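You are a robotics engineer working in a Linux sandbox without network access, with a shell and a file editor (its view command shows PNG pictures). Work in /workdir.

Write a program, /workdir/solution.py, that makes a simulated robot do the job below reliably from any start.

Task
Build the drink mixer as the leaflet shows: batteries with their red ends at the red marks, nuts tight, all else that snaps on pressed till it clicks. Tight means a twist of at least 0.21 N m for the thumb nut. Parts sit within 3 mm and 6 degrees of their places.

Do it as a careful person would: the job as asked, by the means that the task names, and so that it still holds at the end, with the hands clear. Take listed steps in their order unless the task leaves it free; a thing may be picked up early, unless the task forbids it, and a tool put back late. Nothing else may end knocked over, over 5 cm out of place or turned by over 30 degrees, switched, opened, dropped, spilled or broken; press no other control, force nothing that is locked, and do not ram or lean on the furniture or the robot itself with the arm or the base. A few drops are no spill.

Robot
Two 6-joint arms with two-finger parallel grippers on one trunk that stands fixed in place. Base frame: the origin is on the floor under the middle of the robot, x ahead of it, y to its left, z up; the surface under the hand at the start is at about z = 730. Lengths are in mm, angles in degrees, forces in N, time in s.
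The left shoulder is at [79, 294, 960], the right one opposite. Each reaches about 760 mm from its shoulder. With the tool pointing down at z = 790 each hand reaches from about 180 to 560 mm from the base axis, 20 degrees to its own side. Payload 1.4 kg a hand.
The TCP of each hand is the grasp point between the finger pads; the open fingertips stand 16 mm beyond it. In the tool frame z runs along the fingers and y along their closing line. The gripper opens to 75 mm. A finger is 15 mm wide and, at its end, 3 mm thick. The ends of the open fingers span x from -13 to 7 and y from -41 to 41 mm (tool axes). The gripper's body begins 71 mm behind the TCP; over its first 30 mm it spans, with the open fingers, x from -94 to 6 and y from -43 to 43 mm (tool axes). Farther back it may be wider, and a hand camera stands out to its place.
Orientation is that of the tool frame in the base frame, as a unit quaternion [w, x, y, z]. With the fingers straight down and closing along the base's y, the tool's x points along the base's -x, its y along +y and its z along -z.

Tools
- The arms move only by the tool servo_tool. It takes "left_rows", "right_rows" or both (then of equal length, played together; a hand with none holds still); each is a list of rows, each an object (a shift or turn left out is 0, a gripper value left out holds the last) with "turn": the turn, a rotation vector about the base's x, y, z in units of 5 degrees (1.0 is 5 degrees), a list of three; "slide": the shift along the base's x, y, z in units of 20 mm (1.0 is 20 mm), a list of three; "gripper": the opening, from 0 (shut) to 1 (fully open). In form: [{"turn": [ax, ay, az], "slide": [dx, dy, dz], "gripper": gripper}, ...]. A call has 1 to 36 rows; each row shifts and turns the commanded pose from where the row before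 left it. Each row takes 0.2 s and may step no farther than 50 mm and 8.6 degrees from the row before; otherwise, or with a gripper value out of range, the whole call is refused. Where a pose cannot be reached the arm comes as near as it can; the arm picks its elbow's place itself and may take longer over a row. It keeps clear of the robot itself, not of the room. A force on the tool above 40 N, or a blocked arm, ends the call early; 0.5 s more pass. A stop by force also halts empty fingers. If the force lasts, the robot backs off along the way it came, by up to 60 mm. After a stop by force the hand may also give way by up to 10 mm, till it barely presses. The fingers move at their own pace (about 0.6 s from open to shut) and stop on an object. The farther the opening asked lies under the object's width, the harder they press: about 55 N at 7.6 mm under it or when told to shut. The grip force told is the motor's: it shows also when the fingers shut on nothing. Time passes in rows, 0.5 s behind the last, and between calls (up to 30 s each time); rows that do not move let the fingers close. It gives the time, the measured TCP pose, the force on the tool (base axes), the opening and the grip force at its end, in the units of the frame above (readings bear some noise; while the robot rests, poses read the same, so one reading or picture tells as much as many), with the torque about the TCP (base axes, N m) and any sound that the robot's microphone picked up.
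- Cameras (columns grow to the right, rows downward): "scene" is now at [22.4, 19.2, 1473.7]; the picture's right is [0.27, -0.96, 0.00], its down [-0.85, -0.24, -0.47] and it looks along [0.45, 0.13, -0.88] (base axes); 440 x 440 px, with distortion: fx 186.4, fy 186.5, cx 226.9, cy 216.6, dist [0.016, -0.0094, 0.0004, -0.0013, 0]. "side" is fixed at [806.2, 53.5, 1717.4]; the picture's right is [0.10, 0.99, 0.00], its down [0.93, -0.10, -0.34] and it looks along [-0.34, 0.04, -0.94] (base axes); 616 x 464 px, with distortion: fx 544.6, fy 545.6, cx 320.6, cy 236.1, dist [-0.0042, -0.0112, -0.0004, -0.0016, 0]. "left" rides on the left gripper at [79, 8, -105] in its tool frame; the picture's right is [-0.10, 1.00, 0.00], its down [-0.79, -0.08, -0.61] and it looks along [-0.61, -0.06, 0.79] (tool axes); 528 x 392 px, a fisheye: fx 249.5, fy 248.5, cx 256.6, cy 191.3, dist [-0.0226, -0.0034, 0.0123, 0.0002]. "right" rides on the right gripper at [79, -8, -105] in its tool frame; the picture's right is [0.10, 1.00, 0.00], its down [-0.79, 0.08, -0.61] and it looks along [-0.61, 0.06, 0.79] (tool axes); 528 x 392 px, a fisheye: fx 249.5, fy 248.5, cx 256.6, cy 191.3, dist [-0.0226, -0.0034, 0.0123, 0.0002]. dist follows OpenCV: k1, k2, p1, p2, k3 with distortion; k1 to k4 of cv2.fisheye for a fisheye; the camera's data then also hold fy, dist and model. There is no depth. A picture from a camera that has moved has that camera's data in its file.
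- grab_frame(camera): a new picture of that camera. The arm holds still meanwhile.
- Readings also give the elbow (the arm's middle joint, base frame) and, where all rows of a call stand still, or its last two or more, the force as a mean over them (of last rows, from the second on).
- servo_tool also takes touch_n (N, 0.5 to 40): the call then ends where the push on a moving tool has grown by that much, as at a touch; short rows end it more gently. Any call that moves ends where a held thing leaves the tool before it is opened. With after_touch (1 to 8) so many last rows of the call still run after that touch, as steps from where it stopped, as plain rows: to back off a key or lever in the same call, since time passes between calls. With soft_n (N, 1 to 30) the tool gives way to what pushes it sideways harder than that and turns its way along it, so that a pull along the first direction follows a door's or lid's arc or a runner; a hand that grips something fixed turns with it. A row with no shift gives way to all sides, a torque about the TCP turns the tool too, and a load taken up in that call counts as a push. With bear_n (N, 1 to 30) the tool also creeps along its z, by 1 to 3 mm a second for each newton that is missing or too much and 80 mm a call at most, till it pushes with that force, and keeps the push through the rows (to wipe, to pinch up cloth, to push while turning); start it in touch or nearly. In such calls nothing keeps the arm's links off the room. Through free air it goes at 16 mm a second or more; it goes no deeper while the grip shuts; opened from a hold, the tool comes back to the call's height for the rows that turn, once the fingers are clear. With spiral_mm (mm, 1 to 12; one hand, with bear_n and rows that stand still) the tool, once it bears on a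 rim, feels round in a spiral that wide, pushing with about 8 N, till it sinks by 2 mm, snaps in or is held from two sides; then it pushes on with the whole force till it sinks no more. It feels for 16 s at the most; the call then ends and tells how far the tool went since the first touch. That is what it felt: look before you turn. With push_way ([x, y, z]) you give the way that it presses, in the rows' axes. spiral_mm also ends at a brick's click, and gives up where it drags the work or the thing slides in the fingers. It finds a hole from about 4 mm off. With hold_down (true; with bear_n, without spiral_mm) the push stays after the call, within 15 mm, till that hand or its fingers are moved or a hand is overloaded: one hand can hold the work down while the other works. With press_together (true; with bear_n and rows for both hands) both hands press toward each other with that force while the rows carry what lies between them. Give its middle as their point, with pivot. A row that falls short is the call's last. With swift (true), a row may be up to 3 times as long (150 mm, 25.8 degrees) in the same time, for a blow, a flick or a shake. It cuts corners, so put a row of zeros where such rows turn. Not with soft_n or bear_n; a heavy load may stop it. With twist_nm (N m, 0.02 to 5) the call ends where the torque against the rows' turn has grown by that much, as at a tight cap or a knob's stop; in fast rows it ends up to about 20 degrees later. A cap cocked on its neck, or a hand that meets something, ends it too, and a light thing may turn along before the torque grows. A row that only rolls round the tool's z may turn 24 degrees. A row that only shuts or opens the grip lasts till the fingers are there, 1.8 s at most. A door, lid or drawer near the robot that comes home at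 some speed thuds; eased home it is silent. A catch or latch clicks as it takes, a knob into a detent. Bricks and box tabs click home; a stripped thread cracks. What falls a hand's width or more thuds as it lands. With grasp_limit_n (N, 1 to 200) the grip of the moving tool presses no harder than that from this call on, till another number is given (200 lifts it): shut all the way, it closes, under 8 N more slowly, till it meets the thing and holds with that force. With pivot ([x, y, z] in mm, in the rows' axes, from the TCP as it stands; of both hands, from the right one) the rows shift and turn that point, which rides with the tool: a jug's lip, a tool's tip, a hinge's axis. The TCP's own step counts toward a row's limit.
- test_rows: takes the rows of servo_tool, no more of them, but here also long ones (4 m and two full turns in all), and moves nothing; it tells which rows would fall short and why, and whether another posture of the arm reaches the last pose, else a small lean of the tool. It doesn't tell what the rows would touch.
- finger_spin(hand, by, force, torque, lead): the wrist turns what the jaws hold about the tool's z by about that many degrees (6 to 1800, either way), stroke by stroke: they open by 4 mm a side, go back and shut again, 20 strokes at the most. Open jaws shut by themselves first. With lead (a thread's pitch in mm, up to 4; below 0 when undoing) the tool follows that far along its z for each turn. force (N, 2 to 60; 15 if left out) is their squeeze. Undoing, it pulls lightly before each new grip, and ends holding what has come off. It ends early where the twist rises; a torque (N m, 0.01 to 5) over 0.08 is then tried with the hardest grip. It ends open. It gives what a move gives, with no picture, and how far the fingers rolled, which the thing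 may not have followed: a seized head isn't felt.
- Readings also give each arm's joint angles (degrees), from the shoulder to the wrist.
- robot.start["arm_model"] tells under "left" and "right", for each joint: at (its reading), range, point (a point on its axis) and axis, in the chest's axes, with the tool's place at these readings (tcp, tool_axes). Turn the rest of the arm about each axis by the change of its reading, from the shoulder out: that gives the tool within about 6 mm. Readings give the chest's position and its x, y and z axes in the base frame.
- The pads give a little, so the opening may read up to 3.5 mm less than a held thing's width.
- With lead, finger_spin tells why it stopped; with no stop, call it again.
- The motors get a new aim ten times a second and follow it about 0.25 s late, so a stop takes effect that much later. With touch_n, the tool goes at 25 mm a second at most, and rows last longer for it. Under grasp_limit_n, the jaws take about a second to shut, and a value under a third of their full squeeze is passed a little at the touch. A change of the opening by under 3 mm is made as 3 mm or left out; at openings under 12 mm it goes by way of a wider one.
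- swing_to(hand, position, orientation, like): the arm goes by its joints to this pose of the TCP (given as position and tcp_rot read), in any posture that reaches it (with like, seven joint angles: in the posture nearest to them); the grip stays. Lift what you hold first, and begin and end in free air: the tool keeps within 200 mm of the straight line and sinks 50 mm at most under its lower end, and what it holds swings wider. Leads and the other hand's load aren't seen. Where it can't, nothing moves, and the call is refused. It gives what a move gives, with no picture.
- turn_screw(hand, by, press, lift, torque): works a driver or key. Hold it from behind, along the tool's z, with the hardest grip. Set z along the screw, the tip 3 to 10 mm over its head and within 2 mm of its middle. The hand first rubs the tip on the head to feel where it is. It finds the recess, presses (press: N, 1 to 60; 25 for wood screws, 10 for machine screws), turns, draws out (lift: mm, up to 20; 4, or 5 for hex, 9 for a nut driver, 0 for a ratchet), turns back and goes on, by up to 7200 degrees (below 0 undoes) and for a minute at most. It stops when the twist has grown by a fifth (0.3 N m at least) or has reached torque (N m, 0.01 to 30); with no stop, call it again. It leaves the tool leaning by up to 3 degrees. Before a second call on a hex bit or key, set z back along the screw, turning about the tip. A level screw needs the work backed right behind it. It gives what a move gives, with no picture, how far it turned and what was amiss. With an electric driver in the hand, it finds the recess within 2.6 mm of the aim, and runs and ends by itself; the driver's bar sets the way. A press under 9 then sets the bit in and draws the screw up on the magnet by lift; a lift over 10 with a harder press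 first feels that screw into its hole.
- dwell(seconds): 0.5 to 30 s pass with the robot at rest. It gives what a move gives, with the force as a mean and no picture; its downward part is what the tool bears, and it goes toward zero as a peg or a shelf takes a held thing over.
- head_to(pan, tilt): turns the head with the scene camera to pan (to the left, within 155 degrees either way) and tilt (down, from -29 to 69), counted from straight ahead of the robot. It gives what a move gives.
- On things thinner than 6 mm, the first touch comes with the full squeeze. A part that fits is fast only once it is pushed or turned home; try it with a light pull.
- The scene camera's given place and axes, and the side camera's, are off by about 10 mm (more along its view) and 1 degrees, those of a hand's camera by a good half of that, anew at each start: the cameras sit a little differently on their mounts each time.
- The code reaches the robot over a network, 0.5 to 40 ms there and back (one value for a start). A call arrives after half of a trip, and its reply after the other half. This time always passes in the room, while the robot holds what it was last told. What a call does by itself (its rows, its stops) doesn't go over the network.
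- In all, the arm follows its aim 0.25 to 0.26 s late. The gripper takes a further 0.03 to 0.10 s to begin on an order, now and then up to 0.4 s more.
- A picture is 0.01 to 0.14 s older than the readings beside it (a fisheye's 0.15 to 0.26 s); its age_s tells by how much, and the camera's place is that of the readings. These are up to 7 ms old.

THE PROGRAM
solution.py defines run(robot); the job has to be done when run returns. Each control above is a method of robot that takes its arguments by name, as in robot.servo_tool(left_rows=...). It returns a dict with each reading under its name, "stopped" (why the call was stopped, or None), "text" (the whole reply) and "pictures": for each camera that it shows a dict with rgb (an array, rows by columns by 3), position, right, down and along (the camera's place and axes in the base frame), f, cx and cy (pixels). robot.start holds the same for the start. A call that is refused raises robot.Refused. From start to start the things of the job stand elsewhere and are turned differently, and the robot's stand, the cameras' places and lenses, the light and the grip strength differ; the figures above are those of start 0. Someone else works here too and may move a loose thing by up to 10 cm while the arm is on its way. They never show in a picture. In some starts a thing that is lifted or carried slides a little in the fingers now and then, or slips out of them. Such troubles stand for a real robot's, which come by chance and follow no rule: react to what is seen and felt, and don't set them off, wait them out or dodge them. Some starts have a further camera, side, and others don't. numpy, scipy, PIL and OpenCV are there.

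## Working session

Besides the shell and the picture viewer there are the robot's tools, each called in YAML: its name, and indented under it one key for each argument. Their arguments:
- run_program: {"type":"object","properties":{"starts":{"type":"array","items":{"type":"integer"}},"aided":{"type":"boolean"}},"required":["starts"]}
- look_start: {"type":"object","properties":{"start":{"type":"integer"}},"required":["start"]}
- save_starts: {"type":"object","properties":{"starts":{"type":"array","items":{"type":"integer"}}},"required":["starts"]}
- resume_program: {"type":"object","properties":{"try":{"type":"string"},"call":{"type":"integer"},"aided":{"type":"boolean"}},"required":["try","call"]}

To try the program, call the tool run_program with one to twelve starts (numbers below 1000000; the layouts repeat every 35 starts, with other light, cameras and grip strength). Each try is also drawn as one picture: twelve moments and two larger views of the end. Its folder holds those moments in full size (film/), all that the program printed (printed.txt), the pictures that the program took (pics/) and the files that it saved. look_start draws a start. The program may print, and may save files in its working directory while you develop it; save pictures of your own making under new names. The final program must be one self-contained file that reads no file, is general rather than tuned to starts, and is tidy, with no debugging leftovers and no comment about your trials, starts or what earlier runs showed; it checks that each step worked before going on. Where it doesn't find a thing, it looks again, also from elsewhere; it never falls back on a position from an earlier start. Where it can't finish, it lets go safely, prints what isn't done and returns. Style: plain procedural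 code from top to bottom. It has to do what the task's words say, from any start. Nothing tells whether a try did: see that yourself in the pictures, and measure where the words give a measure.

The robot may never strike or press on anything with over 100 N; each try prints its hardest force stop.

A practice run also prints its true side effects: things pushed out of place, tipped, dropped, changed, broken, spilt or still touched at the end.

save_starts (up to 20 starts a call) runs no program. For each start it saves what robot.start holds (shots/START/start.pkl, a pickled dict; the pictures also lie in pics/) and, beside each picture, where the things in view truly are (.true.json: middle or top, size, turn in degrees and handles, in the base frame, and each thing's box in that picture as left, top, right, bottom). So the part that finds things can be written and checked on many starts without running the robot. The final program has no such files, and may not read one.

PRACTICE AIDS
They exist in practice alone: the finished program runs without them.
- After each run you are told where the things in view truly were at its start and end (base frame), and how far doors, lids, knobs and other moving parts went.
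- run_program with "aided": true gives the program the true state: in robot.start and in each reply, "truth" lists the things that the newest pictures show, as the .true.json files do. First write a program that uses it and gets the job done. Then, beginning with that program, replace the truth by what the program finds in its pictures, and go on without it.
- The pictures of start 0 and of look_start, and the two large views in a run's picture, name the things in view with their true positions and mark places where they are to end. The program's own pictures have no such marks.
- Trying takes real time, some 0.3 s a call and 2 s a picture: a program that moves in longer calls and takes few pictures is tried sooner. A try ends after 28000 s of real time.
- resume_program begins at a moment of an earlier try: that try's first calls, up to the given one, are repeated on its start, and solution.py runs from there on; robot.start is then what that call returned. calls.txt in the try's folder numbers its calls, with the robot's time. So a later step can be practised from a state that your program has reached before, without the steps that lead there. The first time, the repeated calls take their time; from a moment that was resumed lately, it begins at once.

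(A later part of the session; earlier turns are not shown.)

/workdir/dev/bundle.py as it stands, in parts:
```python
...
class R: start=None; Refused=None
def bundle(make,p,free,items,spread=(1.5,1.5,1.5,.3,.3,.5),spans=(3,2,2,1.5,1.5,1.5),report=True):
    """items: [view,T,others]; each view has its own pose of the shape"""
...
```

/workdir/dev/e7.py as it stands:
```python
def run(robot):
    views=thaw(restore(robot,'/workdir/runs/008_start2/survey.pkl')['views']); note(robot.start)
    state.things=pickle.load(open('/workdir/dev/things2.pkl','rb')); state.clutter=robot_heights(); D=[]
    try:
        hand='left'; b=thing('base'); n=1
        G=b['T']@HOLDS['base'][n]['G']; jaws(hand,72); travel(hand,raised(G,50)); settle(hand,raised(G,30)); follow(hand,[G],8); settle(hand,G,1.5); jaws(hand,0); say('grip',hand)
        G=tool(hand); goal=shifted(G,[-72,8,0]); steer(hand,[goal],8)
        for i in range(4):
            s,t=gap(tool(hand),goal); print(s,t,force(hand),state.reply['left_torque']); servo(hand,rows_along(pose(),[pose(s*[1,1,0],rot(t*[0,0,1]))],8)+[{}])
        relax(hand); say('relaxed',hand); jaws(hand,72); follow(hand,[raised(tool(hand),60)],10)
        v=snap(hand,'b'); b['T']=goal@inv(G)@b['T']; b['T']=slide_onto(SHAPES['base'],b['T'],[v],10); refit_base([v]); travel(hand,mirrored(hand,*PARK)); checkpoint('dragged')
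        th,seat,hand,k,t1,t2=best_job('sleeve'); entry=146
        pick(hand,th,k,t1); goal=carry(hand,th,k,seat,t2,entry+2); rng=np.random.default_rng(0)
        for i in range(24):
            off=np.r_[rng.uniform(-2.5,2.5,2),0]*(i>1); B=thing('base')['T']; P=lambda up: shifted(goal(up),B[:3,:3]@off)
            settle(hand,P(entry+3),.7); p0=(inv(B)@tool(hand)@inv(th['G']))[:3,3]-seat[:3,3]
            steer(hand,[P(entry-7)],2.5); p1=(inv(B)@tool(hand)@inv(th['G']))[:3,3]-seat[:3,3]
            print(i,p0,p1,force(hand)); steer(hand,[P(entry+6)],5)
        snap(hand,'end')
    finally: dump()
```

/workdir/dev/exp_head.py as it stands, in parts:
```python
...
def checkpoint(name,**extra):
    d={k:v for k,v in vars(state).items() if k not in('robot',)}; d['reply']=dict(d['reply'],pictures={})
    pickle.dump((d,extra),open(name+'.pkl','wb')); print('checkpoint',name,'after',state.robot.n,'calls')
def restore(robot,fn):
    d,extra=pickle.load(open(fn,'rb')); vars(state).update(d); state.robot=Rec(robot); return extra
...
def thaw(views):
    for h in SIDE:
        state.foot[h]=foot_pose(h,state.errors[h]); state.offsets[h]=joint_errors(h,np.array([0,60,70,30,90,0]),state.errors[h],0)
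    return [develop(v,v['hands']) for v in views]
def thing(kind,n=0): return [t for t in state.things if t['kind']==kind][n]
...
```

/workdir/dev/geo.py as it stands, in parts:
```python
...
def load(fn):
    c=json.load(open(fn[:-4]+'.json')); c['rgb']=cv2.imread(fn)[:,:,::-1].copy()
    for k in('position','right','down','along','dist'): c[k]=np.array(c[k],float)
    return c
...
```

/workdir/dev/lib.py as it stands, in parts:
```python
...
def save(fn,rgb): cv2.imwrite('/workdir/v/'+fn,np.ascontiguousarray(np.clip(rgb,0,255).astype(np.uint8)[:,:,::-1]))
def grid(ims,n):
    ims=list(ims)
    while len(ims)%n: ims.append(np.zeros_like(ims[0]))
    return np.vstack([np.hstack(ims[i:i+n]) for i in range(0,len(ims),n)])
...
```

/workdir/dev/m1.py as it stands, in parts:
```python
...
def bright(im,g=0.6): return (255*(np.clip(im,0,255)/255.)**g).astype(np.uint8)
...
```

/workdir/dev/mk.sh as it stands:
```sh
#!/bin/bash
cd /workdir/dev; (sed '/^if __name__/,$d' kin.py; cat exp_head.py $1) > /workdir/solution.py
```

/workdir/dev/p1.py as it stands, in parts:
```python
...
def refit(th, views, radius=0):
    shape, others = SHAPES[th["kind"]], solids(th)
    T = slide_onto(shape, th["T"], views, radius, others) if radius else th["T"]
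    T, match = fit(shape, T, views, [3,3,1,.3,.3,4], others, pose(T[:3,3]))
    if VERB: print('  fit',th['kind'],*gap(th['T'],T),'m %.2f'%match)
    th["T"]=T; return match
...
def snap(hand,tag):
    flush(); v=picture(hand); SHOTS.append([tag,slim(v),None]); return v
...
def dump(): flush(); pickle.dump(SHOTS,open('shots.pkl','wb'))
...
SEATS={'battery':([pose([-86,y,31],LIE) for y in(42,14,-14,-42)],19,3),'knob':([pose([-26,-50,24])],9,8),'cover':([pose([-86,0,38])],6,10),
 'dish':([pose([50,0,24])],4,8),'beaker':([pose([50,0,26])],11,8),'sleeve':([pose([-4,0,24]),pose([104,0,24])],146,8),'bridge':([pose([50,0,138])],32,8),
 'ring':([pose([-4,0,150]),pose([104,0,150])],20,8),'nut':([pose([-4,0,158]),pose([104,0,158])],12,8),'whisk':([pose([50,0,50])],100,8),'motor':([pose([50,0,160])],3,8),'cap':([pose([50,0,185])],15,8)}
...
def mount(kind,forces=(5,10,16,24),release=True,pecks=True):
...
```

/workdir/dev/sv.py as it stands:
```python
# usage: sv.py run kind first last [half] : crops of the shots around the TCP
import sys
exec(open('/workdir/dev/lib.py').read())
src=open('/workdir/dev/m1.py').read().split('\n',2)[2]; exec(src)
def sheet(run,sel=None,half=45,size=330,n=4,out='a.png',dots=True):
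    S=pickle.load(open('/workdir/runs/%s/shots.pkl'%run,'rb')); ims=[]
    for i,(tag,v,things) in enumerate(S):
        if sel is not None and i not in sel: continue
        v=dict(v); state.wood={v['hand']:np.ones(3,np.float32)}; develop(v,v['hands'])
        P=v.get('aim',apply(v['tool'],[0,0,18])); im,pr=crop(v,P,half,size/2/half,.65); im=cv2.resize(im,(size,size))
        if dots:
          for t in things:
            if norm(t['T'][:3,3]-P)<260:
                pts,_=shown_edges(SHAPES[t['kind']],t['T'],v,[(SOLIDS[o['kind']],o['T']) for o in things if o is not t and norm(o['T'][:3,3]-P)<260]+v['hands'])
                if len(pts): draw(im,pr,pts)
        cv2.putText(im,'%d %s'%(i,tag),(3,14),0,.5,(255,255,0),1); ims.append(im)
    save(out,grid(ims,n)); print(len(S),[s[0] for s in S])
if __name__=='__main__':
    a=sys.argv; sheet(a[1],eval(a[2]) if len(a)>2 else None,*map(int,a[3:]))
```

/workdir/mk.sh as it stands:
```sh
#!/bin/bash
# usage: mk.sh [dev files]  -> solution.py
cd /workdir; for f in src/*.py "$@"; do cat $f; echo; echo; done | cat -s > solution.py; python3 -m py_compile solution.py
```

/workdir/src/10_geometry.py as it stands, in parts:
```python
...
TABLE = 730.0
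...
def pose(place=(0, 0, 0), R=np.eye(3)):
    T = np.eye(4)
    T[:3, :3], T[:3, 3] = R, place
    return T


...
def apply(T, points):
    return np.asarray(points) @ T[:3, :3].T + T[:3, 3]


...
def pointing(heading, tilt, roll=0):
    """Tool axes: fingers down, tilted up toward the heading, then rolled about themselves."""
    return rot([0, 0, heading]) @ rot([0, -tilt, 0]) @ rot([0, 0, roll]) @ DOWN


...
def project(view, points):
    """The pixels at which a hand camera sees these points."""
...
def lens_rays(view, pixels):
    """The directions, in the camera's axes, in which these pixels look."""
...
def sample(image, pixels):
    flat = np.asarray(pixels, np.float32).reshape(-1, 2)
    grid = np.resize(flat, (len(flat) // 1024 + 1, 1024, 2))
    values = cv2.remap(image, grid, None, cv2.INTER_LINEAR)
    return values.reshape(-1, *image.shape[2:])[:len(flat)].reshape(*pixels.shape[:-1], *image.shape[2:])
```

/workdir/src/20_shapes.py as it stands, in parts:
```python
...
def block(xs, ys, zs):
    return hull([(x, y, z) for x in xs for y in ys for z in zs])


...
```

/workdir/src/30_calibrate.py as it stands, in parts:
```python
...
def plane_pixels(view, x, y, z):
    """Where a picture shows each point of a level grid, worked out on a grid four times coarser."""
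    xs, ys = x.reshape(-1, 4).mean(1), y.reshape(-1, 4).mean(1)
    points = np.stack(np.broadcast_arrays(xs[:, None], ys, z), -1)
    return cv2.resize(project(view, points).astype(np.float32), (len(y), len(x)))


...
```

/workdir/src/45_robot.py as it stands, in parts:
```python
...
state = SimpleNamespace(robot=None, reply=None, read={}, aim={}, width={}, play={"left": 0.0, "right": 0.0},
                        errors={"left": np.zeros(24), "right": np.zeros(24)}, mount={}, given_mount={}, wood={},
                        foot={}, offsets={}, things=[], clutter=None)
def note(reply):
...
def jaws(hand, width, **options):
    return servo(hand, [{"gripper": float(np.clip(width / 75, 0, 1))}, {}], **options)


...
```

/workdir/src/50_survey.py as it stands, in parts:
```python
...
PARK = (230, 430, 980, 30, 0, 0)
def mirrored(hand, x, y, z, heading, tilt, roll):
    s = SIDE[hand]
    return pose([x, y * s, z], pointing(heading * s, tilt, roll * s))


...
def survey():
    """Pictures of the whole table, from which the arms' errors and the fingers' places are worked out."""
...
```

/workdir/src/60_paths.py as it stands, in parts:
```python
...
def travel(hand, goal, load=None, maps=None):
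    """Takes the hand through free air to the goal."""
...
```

View /workdir/v/a.png

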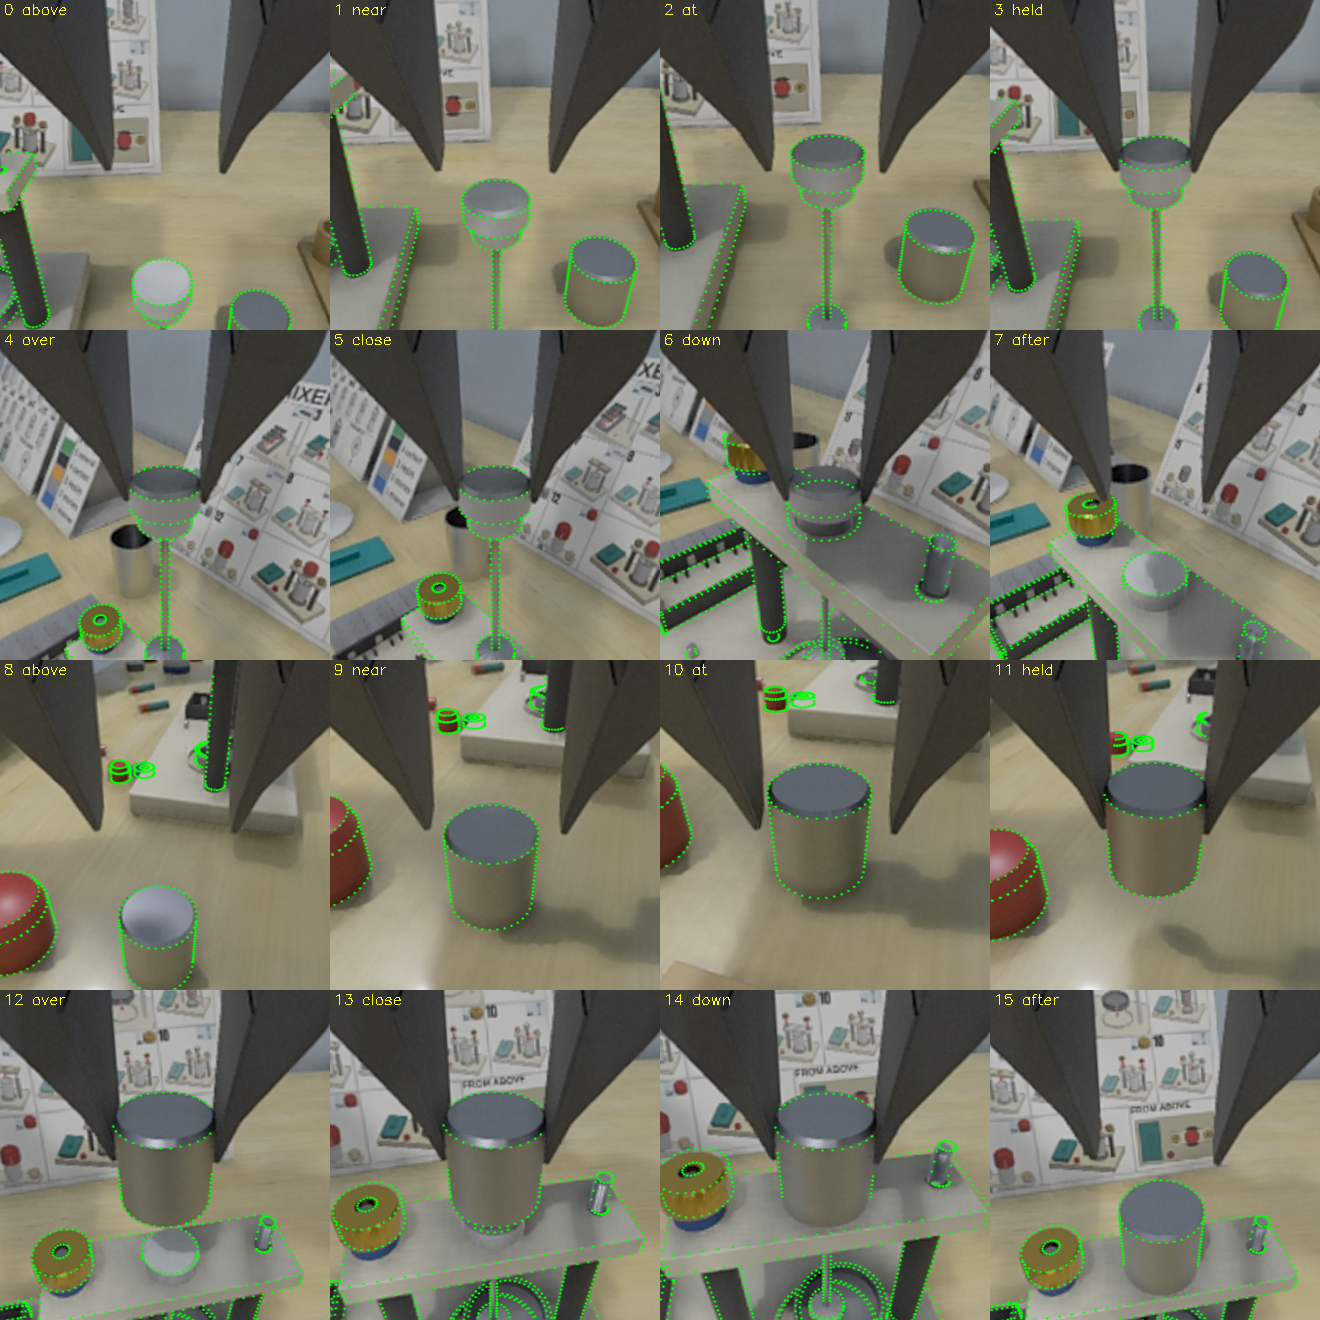

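```bash
cd /workdir
cat > dev/e8.py <<'E'
def run(robot):
    x=restore(robot,'/workdir/runs/022_start2/motor.pkl'); note(robot.start); state.aim={}
    SEATS['cap']=([pose([50,0,160])],30,8)
    try:
        hand,th,seat,k,goal=mount('cap',(5,10,14,18,22,26)); checkpoint('cap')
        travel(hand,mirrored(hand,*PARK)); 
        for hand,y in(('right',-20),):
            travel(hand,pose([520,y,1010],pointing(0,40))); snap(hand,'leaflet'); 
    finally: dump()
E
./mk.sh dev/exp_head.py dev/p1.py dev/e8.py; tail -1 runs/022_start2/calls.txt
```

```text
809 1005.3 s grab_frame
```

resume_program:
  try: "022_start2"
  call: 809
  aided: true

```text
start 2: the program ran to its end; ended at 1077 s after 52 calls; force stops 0; side effects: none; picture: runs/023_start2/film.png
truly, at the start (base frame, mm): mixer base middle [496.0, -7.0, 815.0], turned -86.0 degrees; drip dish middle [569.0, 269.0, 736.0], turned 79.0 degrees; steel beaker middle [557.0, 173.0, 775.0], turned -90.0 degrees; motor bridge middle [263.0, -169.0, 736.0], turned -170.0 degrees; post sleeve middle [425.0, -347.0, 795.0], turned -90.0 degrees; buffer ring middle [336.0, 77.0, 734.0], turned 124.0 degrees; post sleeve middle [475.0, -347.0, 795.0], turned -90.0 degrees; buffer ring middle [382.0, -53.0, 734.0], turned 85.0 degrees; whisk middle [394.0, -194.0, 786.0], turned -14.0 degrees; mixer battery middle [247.0, 225.0, 737.0], turned -126.0 degrees; mixer battery middle [214.0, 32.0, 737.0], turned 16.0 degrees; mixer battery middle [271.0, -33.0, 737.0], turned 19.0 degrees; mixer battery middle [297.0, 139.0, 737.0], turned -133.0 degrees; thumb nut middle [309.0, -357.0, 737.0], turned -34.0 degrees; thumb nut middle [558.0, -204.0, 737.0], turned -5.0 degrees; battery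 cover middle [424.0, 290.0, 740.0], turned -93.0 degrees
truly, at the end (base frame, mm): mixer base middle [428.0, 4.0, 815.0], turned -87.0 degrees; drip dish middle [439.0, -56.0, 764.0], turned 117.0 degrees; steel beaker middle [557.0, 173.0, 775.0], turned -90.0 degrees; motor bridge middle [430.0, -46.0, 874.0], turned 93.0 degrees; post sleeve middle [434.0, -100.0, 811.0], turned 20.0 degrees; buffer ring middle [427.0, 8.0, 884.0], turned 114.0 degrees; post sleeve middle [427.0, 8.0, 811.0], turned -90.0 degrees; buffer ring middle [348.0, -54.0, 734.0], turned 93.0 degrees; whisk middle [430.0, -47.0, 836.0], turned 36.0 degrees; mixer battery middle [247.0, 225.0, 737.0], turned -126.0 degrees; mixer battery middle [214.0, 32.0, 737.0], turned 16.0 degrees; mixer battery middle [271.0, -33.0, 737.0], turned 19.0 degrees; mixer battery middle [297.0, 139.0, 737.0], turned -133.0 degrees; thumb nut middle [309.0, -357.0, 737.0], turned -34.0 degrees; thumb nut middle [428.0, 8.0, 896.0], turned 34.0 degrees; battery cover middle [424.0, 290.0, 740.0], turned -93.0 degrees
JOB cap (array([ 50.,   0., 160.]), ('right', 3, 30, 90), 'tilt', 28, 46)
  off [-1.2 -0.8 -0.3] [-0.1  0.3 -0.1]
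16 shut [ 345.8 -264.4  760.1] F [-0.4 -0.3 -0.4] w 0.0 g 39.0 
17 lifted [ 344.  -264.3  809.5] F [-0.1  0.1 -0.9] w 0.0 g 39.1 
  in hand [-0.1 -0.1 -0.3] [-0.  -0.1  0. ] m 0.06
  base [ 0.5 -1.  -0.7] [-0.2  0.  -0.2] m 0.54
  in hand [-0.8  0.7 -0.3] [ 0.1  1.1 -0.1] m 0.31
  base [-1.8  1.   1.5] [-0.   0.3 -0.4] m 0.38
  in hand [-1.   0.4  0.6] [-0.   0.9 -0. ] m 0.23
34 peck [ 49.4   0.  184.5] ax [ 0.2 -0.2 57. ] F [ 0.8 -0.2  0.4] w 0.0 
36 down [ 49.3   1.1 178.3] ax [ 0.3 -0.4 57. ] F [-1.2 -0.9  3.4] w 0.0 
38 press5 [ 48.6   0.2 178. ] ax [ 0.4 -0.3 57. ] F [ 1.  -0.3  4.2] w 0.0 
39 press10 [ 48.7  -0.6 177.2] ax [ 0.4 -0.1 57. ] F [-0.1 -0.6  8.7] w 0.0 
40 press14 [ 49.5  -1.  176.2] ax [ 0.3  0.  57. ] F [ 1.7 -0.6 13. ] w 0.0 
41 press18 [ 50.   -2.3 175.8] ax [ 0.2  0.3 57. ] F [ 0.2 -0.4 17.1] w 0.0 
42 press22 [ 50.7  -3.8 173.9] ax [-0.   0.7 57. ] F [ 1.3  0.4 19.5] w 0.0 
43 press26 [ 51.4  -4.7 171.9] ax [-0.1  0.8 57. ] F [ 1.1  0.9 23.5] w 0.0 
45 relaxed [ 49.5   1.5 179. ] ax [ 0.6 -0.9 57. ] F [-0.4  0.4  0.2] w 0.0 
  sits [ 49.7   1.4 178.8]
  truth base [428.0, 4.0, 815.0] -87.0 []
checkpoint cap after 49 calls
```

```bash
cd /workdir; python3 dev/sv.py 023_start2 "[2,3,5,6,7]" 60 300; cat > dev/t.py <<'E'
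exec(open('/workdir/dev/lib.py').read())
S=pickle.load(open('/workdir/runs/023_start2/shots.pkl','rb')); a=cv2.imread('v/a.png')[:,:,::-1]
im=cv2.resize(bright(S[-1][1]['rgb'],.9)[::-1,::-1][130:,60:460],None,fx=3,fy=3,interpolation=cv2.INTER_CUBIC)
save('a.png',np.vstack([a,im]))
E
python3 dev/t.py
```

```text
9 ['above', 'near', 'at', 'held', 'over', 'close', 'down', 'after', 'leaflet']Traceback (most recent call last):
  File "/workdir/dev/t.py", line 3, in <module>
    im=cv2.resize(bright(S[-1][1]['rgb'],.9)[::-1,::-1][130:,60:460],None,fx=3,fy=3,interpolation=cv2.INTER_CUBIC)
                  ^^^^^^
NameError: name 'bright' is not defined
```

View /workdir/v/a.png

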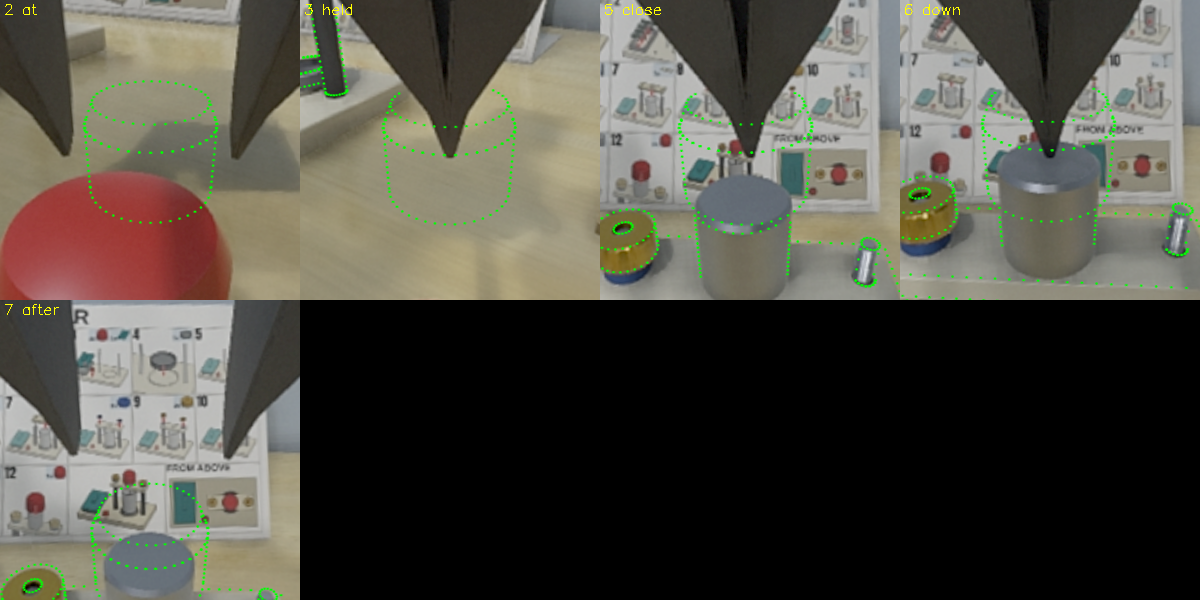

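```bash
cd /workdir; cat > dev/e8.py <<'E'
def run(robot):
    x=restore(robot,'/workdir/runs/023_start2/cap.pkl'); note(robot.start); state.aim={}
    SEATS['cap']=([pose([50,0,160])],30,8)
    th=thing('cap'); th['on']=False; th['T']=[t for t in pickle.load(open('/workdir/dev/things2.pkl','rb')) if t['kind']=='cap'][0]['T']
    try:
        jaws('right',75); travel('right',pose([300,-270,900],pointing(0,0))); v=snap('right','look')
        c=v['colour']; m=(c[...,0]>2.2*c[...,1])&(c[...,0]>.3); n,lab,st,cen=cv2.connectedComponentsWithStats(m.astype(np.uint8)); i=1+st[1:,4].argmax()
        d=v['T'][:3,:3]@lens_rays(v,cen[i]); P=v['T'][:3,3]+d*(748-v['T'][2,3])/d[2]; print(P,th['T'][:3,3]); th['T'][:2,3]=P[:2]; refit(th,[v],10)
        hand,th,seat,k,goal=mount('cap',(5,10,14,18,22,26)); checkpoint('cap')
    finally: dump()
E
./mk.sh dev/exp_head.py dev/p1.py dev/e8.py; tail -1 runs/023_start2/calls.txt;  cat > dev/t.py <<'E'
exec(open('/workdir/dev/lib.py').read())
S=pickle.load(open('/workdir/runs/023_start2/shots.pkl','rb'))
im=cv2.resize(S[-1][1]['rgb'][::-1,::-1][100:,60:460],None,fx=3,fy=3,interpolation=cv2.INTER_CUBIC)
save('b.png',im)
E
python3 dev/t.py
```

```text
861 1077.0 s grab_frame
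```

resume_program:
  try: "023_start2"
  call: 861
  aided: true

```text
start 2: the program ran to its end; ended at 1140 s after 55 calls; force stops 0; side effects: none; picture: runs/024_start2/film.png
truly, at the start (base frame, mm): mixer base middle [496.0, -7.0, 815.0], turned -86.0 degrees; drip dish middle [569.0, 269.0, 736.0], turned 79.0 degrees; steel beaker middle [557.0, 173.0, 775.0], turned -90.0 degrees; motor bridge middle [263.0, -169.0, 736.0], turned -170.0 degrees; post sleeve middle [425.0, -347.0, 795.0], turned -90.0 degrees; buffer ring middle [336.0, 77.0, 734.0], turned 124.0 degrees; post sleeve middle [475.0, -347.0, 795.0], turned -90.0 degrees; buffer ring middle [382.0, -53.0, 734.0], turned 85.0 degrees; whisk middle [394.0, -194.0, 786.0], turned -14.0 degrees; mixer battery middle [247.0, 225.0, 737.0], turned -126.0 degrees; mixer battery middle [214.0, 32.0, 737.0], turned 16.0 degrees; mixer battery middle [271.0, -33.0, 737.0], turned 19.0 degrees; mixer battery middle [297.0, 139.0, 737.0], turned -133.0 degrees; thumb nut middle [309.0, -357.0, 737.0], turned -34.0 degrees; thumb nut middle [558.0, -204.0, 737.0], turned -5.0 degrees; battery cover middle [424.0, 290.0, 740.0], turned -93.0 degrees
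truly, at the end (base frame, mm): mixer base middle [428.0, 4.0, 815.0], turned -87.0 degrees; drip dish middle [439.0, -56.0, 764.0], turned 117.0 degrees; steel beaker middle [557.0, 173.0, 775.0], turned -90.0 degrees; motor bridge middle [430.0, -46.0, 874.0], turned 93.0 degrees; post sleeve middle [434.0, -100.0, 811.0], turned 20.0 degrees; buffer ring middle [427.0, 8.0, 884.0], turned 114.0 degrees; post sleeve middle [427.0, 8.0, 811.0], turned -90.0 degrees; buffer ring middle [348.0, -54.0, 734.0], turned 93.0 degrees; whisk middle [430.0, -47.0, 836.0], turned 36.0 degrees; mixer battery middle [247.0, 225.0, 737.0], turned -126.0 degrees; mixer battery middle [214.0, 32.0, 737.0], turned 16.0 degrees; mixer battery middle [271.0, -33.0, 737.0], turned 19.0 degrees; mixer battery middle [297.0, 139.0, 737.0], turned -133.0 degrees; thumb nut middle [309.0, -357.0, 737.0], turned -34.0 degrees; thumb nut middle [428.0, 8.0, 896.0], turned 34.0 degrees; battery cover middle [424.0, 290.0, 740.0], turned -93.0 degrees
[ 292.6 -294.   748. ] [ 349.9 -263.1  730.2]
JOB cap (array([ 50.,   0., 160.]), ('right', 2, 270, 90), 'tilt', 20, 47)
  off [ 0.2 -0.2 -0.7] [-0.2  0.3  0.3]
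18 shut [ 289.2 -288.2  759.4] F [ 0.6 -0.3  2.3] w 47.2 g 50.7 
19 lifted [ 286.8 -288.3  805.5] F [ 1.1 -0.4 -1.3] w 47.2 g 50.6 
  in hand [-0.2 -1.5  0.1] [ 0.4  0.  -0. ] m 0.42
  base [ 1.1 -1.1 -1.4] [-0.  -0.3  0.3] m 0.56
  in hand [ 0.4 -0.  -0.2] [-0.  -0.1 -0. ] m 0.48
  base [-0.3  0.9  0.3] [0.4 0.  0.3] m 0.44
  in hand [ 0.  -0.  -0.1] [-0.  0.  0.] m 0.45
36 peck [ 49.6  -0.3 185.2] ax [ 0.3 -0.1 57. ] F [-1.1 -0.2 -0.4] w 47.2 
44 down [ 49.3   0.1 163.6] ax [-0.  -0.1 57. ] F [1.8 2.5 5.4] w 47.2 
46 press5 [ 49.4  -0.6 163.4] ax [ 0.3 -0.2 57. ] F [0.7 1.3 4.8] w 47.2 
47 press10 [ 49.3  -1.2 162.5] ax [ 0.5 -0.3 57. ] F [1.  0.4 9.2] w 47.2 
48 press14 [ 49.2  -1.7 161.6] ax [ 0.9 -0.4 57. ] F [ 0.2  1.1 12.2] w 47.2 
49 press18 [ 49.8  -2.8 160.2] ax [ 1.1 -0.5 57. ] F [ 0.   0.8 16.6] w 47.2 heard: snap
51 relaxed [ 49.1  -0.2 162.8] ax [ 1.6 -1.6 57. ] F [2.2 2.  0.6] w 47.2 
  sits [ 47.9  -0.4 162.8]
  truth base [428.0, 4.0, 815.0] -87.0 []
checkpoint cap after 55 calls
```

```bash
cd /workdir; python3 dev/sv.py 024_start2 "[3,4,6,7,8]" 60 300
```

```text
9 ['look', 'above', 'near', 'at', 'held', 'over', 'close', 'down', 'after']
```

View /workdir/v/a.png

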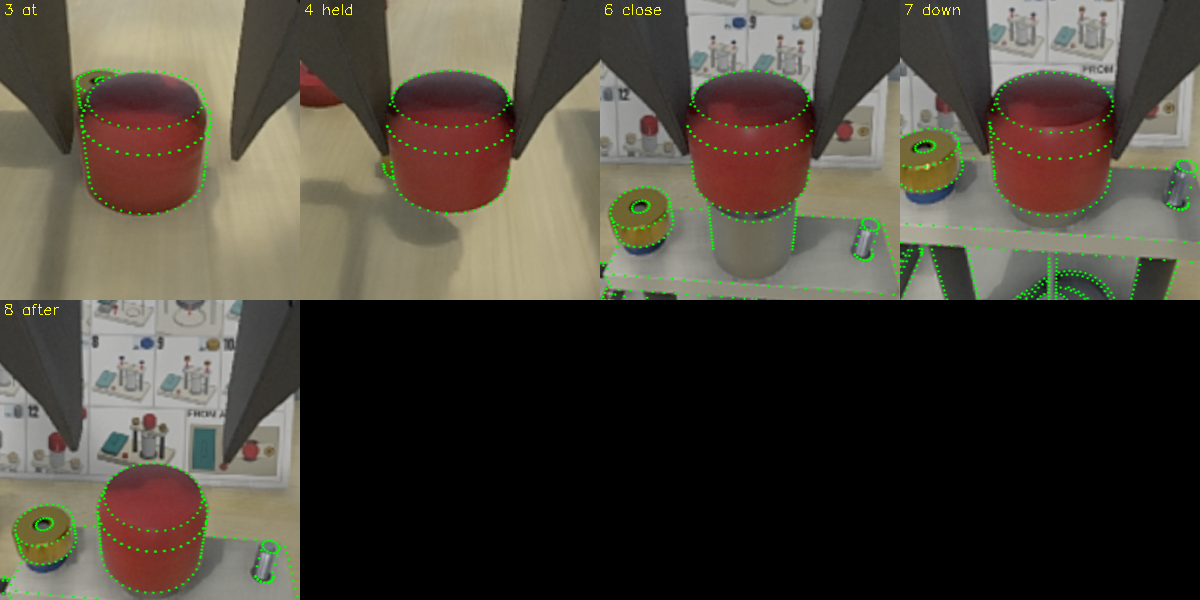

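View /workdir/v/b.png

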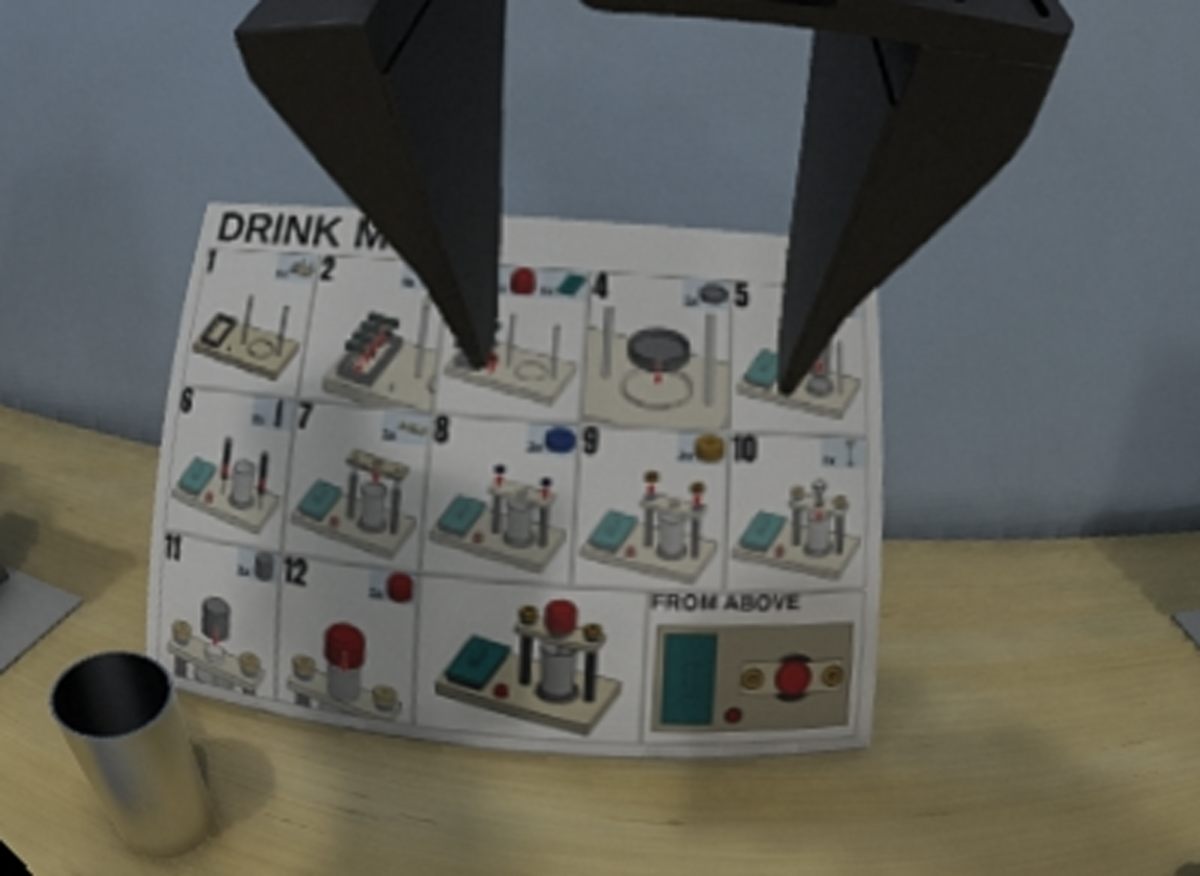

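```bash
cd /workdir
df -h /workdir | tail -1; cat > dev/t.py <<'E'
exec(open('/workdir/dev/bundle.py').read())
ims=[]
for s in(0,13,28,2):
    views=thaw(restore(R(),'/workdir/runs/008_start%d/survey.pkl'%s)['views'])
    x,y=120+1.5*np.arange(512),-720+1.5*np.arange(960)
    st=[]
    for v in views:
        px=plane_pixels(v,x,y,TABLE+8); m=cv2.remap(v['field']*v['clear'],px,None,cv2.INTER_LINEAR)>.99
        c=cv2.remap(v['colour'],px,None,cv2.INTER_LINEAR); c[~m]=np.nan; st.append(c)
    st=np.sort(np.array(st),0); n=np.isfinite(st[...,0]).sum(0); med=np.take_along_axis(st,(n//2)[None,...,None].clip(0,23),0)[0]
    ims.append(cv2.resize(np.nan_to_num(med)[::-1,::-1]*[200,180,125],None,fx=.8,fy=.8,interpolation=cv2.INTER_AREA)); print(state.wood)
save('a.png',grid(ims,2))
E
python3 dev/t.py
```

```text
/dev/vda        252G  2.5G   79G   4% /
{'left': array([160., 150.,  99.], dtype=float32), 'right': array([162., 146.,  95.], dtype=float32)}
{'left': array([154., 144., 106.], dtype=float32), 'right': array([164., 156., 117.], dtype=float32)}
{'left': array([157., 141.,  99.], dtype=float32), 'right': array([155., 156., 118.], dtype=float32)}
{'left': array([119., 108.,  80.], dtype=float32), 'right': array([116., 110.,  84.], dtype=float32)}
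```

View /workdir/v/a.png

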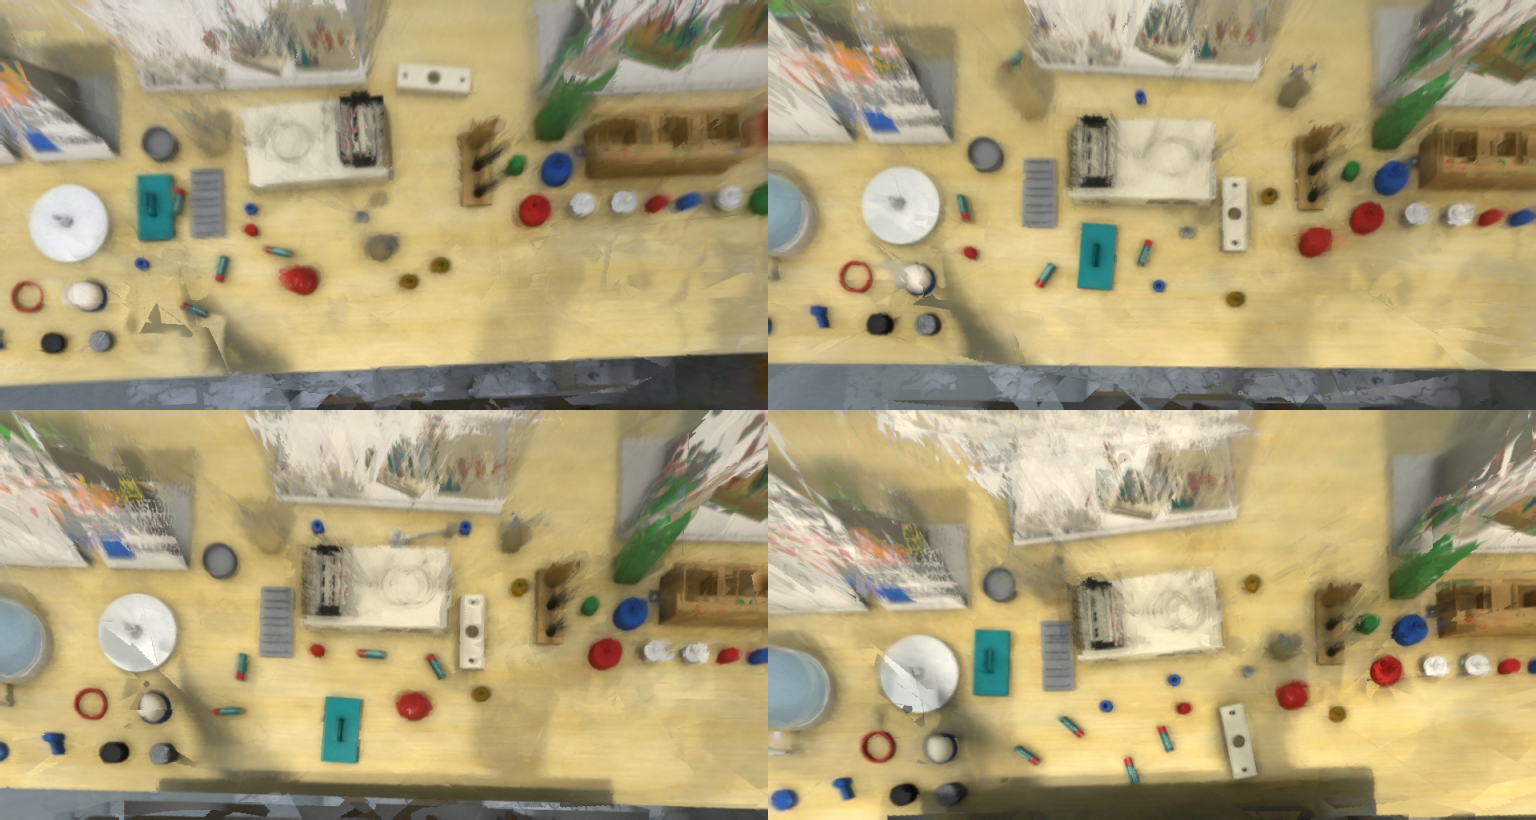

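```bash
cd /workdir; cat > dev/t.py <<'E'
import pickle,json,glob,numpy as np
for i in range(35):
    th={}
    for f in glob.glob(f'shots/{i}/pics/*.true.json'):
        for t in json.load(open(f))['things']: th[(t['name'],tuple(t['centre']))]=t
    out=[]; b=[t for t in th.values() if t['name']=='mixer base'][0]
    for k,t in sorted(th.items()):
        c=np.array(t['centre']); d=np.hypot(c[0]-60,abs(c[1])-300); n=t['name'].split()[-1]
        if n!='base' and(d>640 or t['tilt'] or t['foot_top_z'][0] not in(730,738) or c[0]<215): out.append(f"{n}({c[0]:.0f},{c[1]:.0f})r{d:.0f}"+(f" y{t['yaw']:.0f}" if n in('battery','bridge','cover') else '')+(f" t{t['tilt']} z{t['foot_top_z'][0]:.0f}" if t['tilt'] or t['foot_top_z'][0]!=730 else ''))
    print(i,len(th),'%d,%d,%d'%(*b['centre'][:2],b['yaw']),*out)
E
python3 dev/t.py
```

```text
0 16 625,100,92 battery(537,368)r482 y-14 t157 z728 bridge(746,-124)r708 y83
1 16 507,-32,-91
2 16 496,-7,-86 battery(214,32)r309 y16
3 16 513,-65,94 whisk(188,-225)r148
4 16 590,28,-90 dish(780,316)r720 battery(476,169)r436 y-117 t6 z730
5 16 595,35,-96 dish(760,266)r701
6 16 555,-115,-92 battery(709,181)r660 y-113
7 16 485,46,88
8 16 506,96,-100 battery(419,318)r359 y90 t0 z734 battery(712,439)r667 y-132
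9 16 480,-105,-82 ring(708,-340)r649 battery(429,36)r454 y-151 t78 z729
10 16 556,62,-81 dish(709,364)r652 battery(533,268)r474 y-90 t0 z734
11 16 520,15,-85
12 16 501,24,-91 battery(386,238)r332 y96 t5 z733
13 16 583,20,-91 ring(718,27)r712 battery(779,267)r720 y129 beaker(701,233)r644
14 16 531,-69,-92
15 16 457,71,-91 dish(742,353)r684
16 16 610,-74,-85 dish(796,192)r744
17 16 510,-83,-87 beaker(801,173)r752
18 16 481,26,-89
19 16 536,107,80 dish(697,399)r645 battery(501,340)r443 y-87 t0 z734 battery(534,313)r474 y-91 t0 z734
20 16 527,182,-93 dish(716,460)r675 battery(501,368)r446 y90 t0 z734 battery(716,371)r660 y131
21 16 490,28,-90 nut(183,-124)r215
22 16 465,139,179 dish(716,363)r659 battery(533,268)r474 y-90 t0 z734
23 16 540,178,-90
24 16 500,-84,-97
25 16 503,47,-97
26 16 525,-84,-89 ring(647,38)r643
27 16 540,240,-50 battery(357,259)r300 y138 t35 z727 battery(396,358)r341 y-48 t1 z734 sleeve(723,-51)r708 t0 z738 sleeve(758,-15)r754 t0 z738 nut(661,-45)r653
28 16 540,28,-90 whisk(645,-53)r635 t88 z720
29 16 536,69,-89 battery(501,268)r442 y90 t0 z734 whisk(732,-193)r680
30 16 501,-70,-91
31 16 540,78,-90
32 16 510,-64,-101
33 16 530,133,-94
34 16 490,-72,-90 battery(200,-13)r319 y126
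```

```bash
cd /workdir; cat > dev/t.py <<'E'
exec(open('/workdir/dev/bundle.py').read())
views=thaw(restore(R(),'/workdir/runs/008_start2/survey.pkl')['views'])
things=pickle.load(open('/workdir/dev/things2.pkl','rb'))
P={'base':[(-30,30,24),(80,50,24),(20,-55,24)],'box':[(-86,-58,33),(-115,0,33)],'battery':[(0,0,-10),(0,0,0)],'plus':[(0,0,18)],'knob':[(0,0,10)],'cover':[(20,30,7),(-20,-30,7)],'dish':[(0,0,3),(10,10,3)],'beaker':[(0,0,90)],'beakerside':[(0,0,20)],'sleeve':[(0,0,60),(0,0,90)],'bridge':[(30,10,12),(-30,-10,12)],'ring':[(7,0,7),(-7,0,7)],'nut':[(8,0,14),(-8,0,14)],'nutside':[(-13,0,6)],'whisk':[(0,0,111)],'motor':[(0,0,40),(8,8,40)],'motorside':[(0,0,5)],'cap':[(0,0,25)]}
for k,pts in P.items():
    kind={'box':'base','plus':'battery'}.get(k,k.replace('side','')); c=[]
    for t in things:
        if t['kind']==kind:
            for v in views:
                px=project(v,apply(t['T'],np.array(pts,float))); ok=sample(v['field']*v['clear'],px)>.99; c+=list(sample(v['colour'],px)[ok])
    c=np.log(np.array(c)+.03); f=np.c_[c[:,0]-c[:,1],c[:,2]-c[:,1],c[:,1]]; q=np.percentile(f,[15,50,85],axis=0); print('%-10s'%k,len(f),'rg',q[:,0],'bg',q[:,1],'l',q[:,2])
for k,pts in {'table':[(x,y,730) for x in range(250,600,17) for y in range(-300,-200,13)],'stand':[(400,-345,738),(410,-340,738),(450,-358,738)]}.items():
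    c=[]
    for v in views:
        px=project(v,np.array(pts,float)+[0,10,0]); ok=sample(v['field']*v['clear'],px)>.99; c+=list(sample(v['colour'],px)[ok])
    c=np.log(np.array(c)+.03); f=np.c_[c[:,0]-c[:,1],c[:,2]-c[:,1],c[:,1]]; q=np.percentile(f,[15,50,85],axis=0); print('%-10s'%k,len(f),'rg',q[:,0],'bg',q[:,1],'l',q[:,2])
save('a.png',grid([v['rgb'] for v in views[2:24:4]],3))
E
python3 dev/t.py
```

```text
base       49 rg [-0.1 -0.1 -0. ] bg [0.2 0.2 0.2] l [-0.   0.3  0.3]
box        32 rg [-0.1 -0.  -0. ] bg [0.1 0.2 0.2] l [-1.8 -1.4 -0.7]
battery    85 rg [-0.7 -0.4 -0.3] bg [0.2 0.3 0.3] l [-0.4 -0.2  0.1]
plus       44 rg [0.5 0.7 1.1] bg [0.1 0.2 0.3] l [-1.1 -0.8 -0.3]
knob       13 rg [1.  1.2 1.2] bg [0.1 0.2 0.2] l [-1.4 -1.2 -1.1]
cover      25 rg [-1.3 -1.2 -1. ] bg [0.3 0.3 0.4] l [-0.4 -0.3 -0.2]
dish       32 rg [-0.1 -0.1 -0. ] bg [0.2 0.3 0.3] l [-0.4 -0.3 -0.1]
beaker     11 rg [-0.1 -0.1 -0.1] bg [0.3 0.3 0.3] l [-2.1 -1.9 -1.2]
beakerside 15 rg [-0. -0.  0.] bg [-0.   0.1  0.1] l [-0.5 -0.3 -0.3]
sleeve     32 rg [-0. -0.  0.] bg [0.1 0.1 0.2] l [-1.6 -1.5 -1.4]
bridge     20 rg [-0.1 -0.1 -0.1] bg [0.2 0.2 0.2] l [0.  0.1 0.3]
ring       56 rg [-0.5 -0.4 -0.3] bg [0.8 0.9 0.9] l [-0.8 -0.6 -0.5]
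nut        40 rg [0.1 0.1 0.2] bg [-0.8 -0.7 -0.5] l [-0.6 -0.5 -0.4]
nutside    22 rg [0.1 0.2 0.3] bg [-1.7 -0.7 -0.2] l [-0.8 -0.5 -0.2]
whisk      8 rg [-0.1 -0.1 -0.1] bg [0.3 0.3 0.3] l [0.2 0.3 0.5]
motor      23 rg [-0.2 -0.1 -0.1] bg [0.3 0.4 0.4] l [-0.6 -0.6 -0.4]
motorside  11 rg [-0.1  0.   0. ] bg [-0.1 -0.   0.3] l [-0.6 -0.5 -0.5]
cap        9 rg [1.  1.1 1.2] bg [0.2 0.2 0.3] l [-1.4 -1.2 -1.1]
table      2032 rg [-0.  0.  0.] bg [-0.1 -0.1  0. ] l [-0.4 -0.1  0.2]
stand      23 rg [-0.   0.   0.1] bg [-0.2 -0.   0. ] l [-0.9 -0.5  0.1]
```

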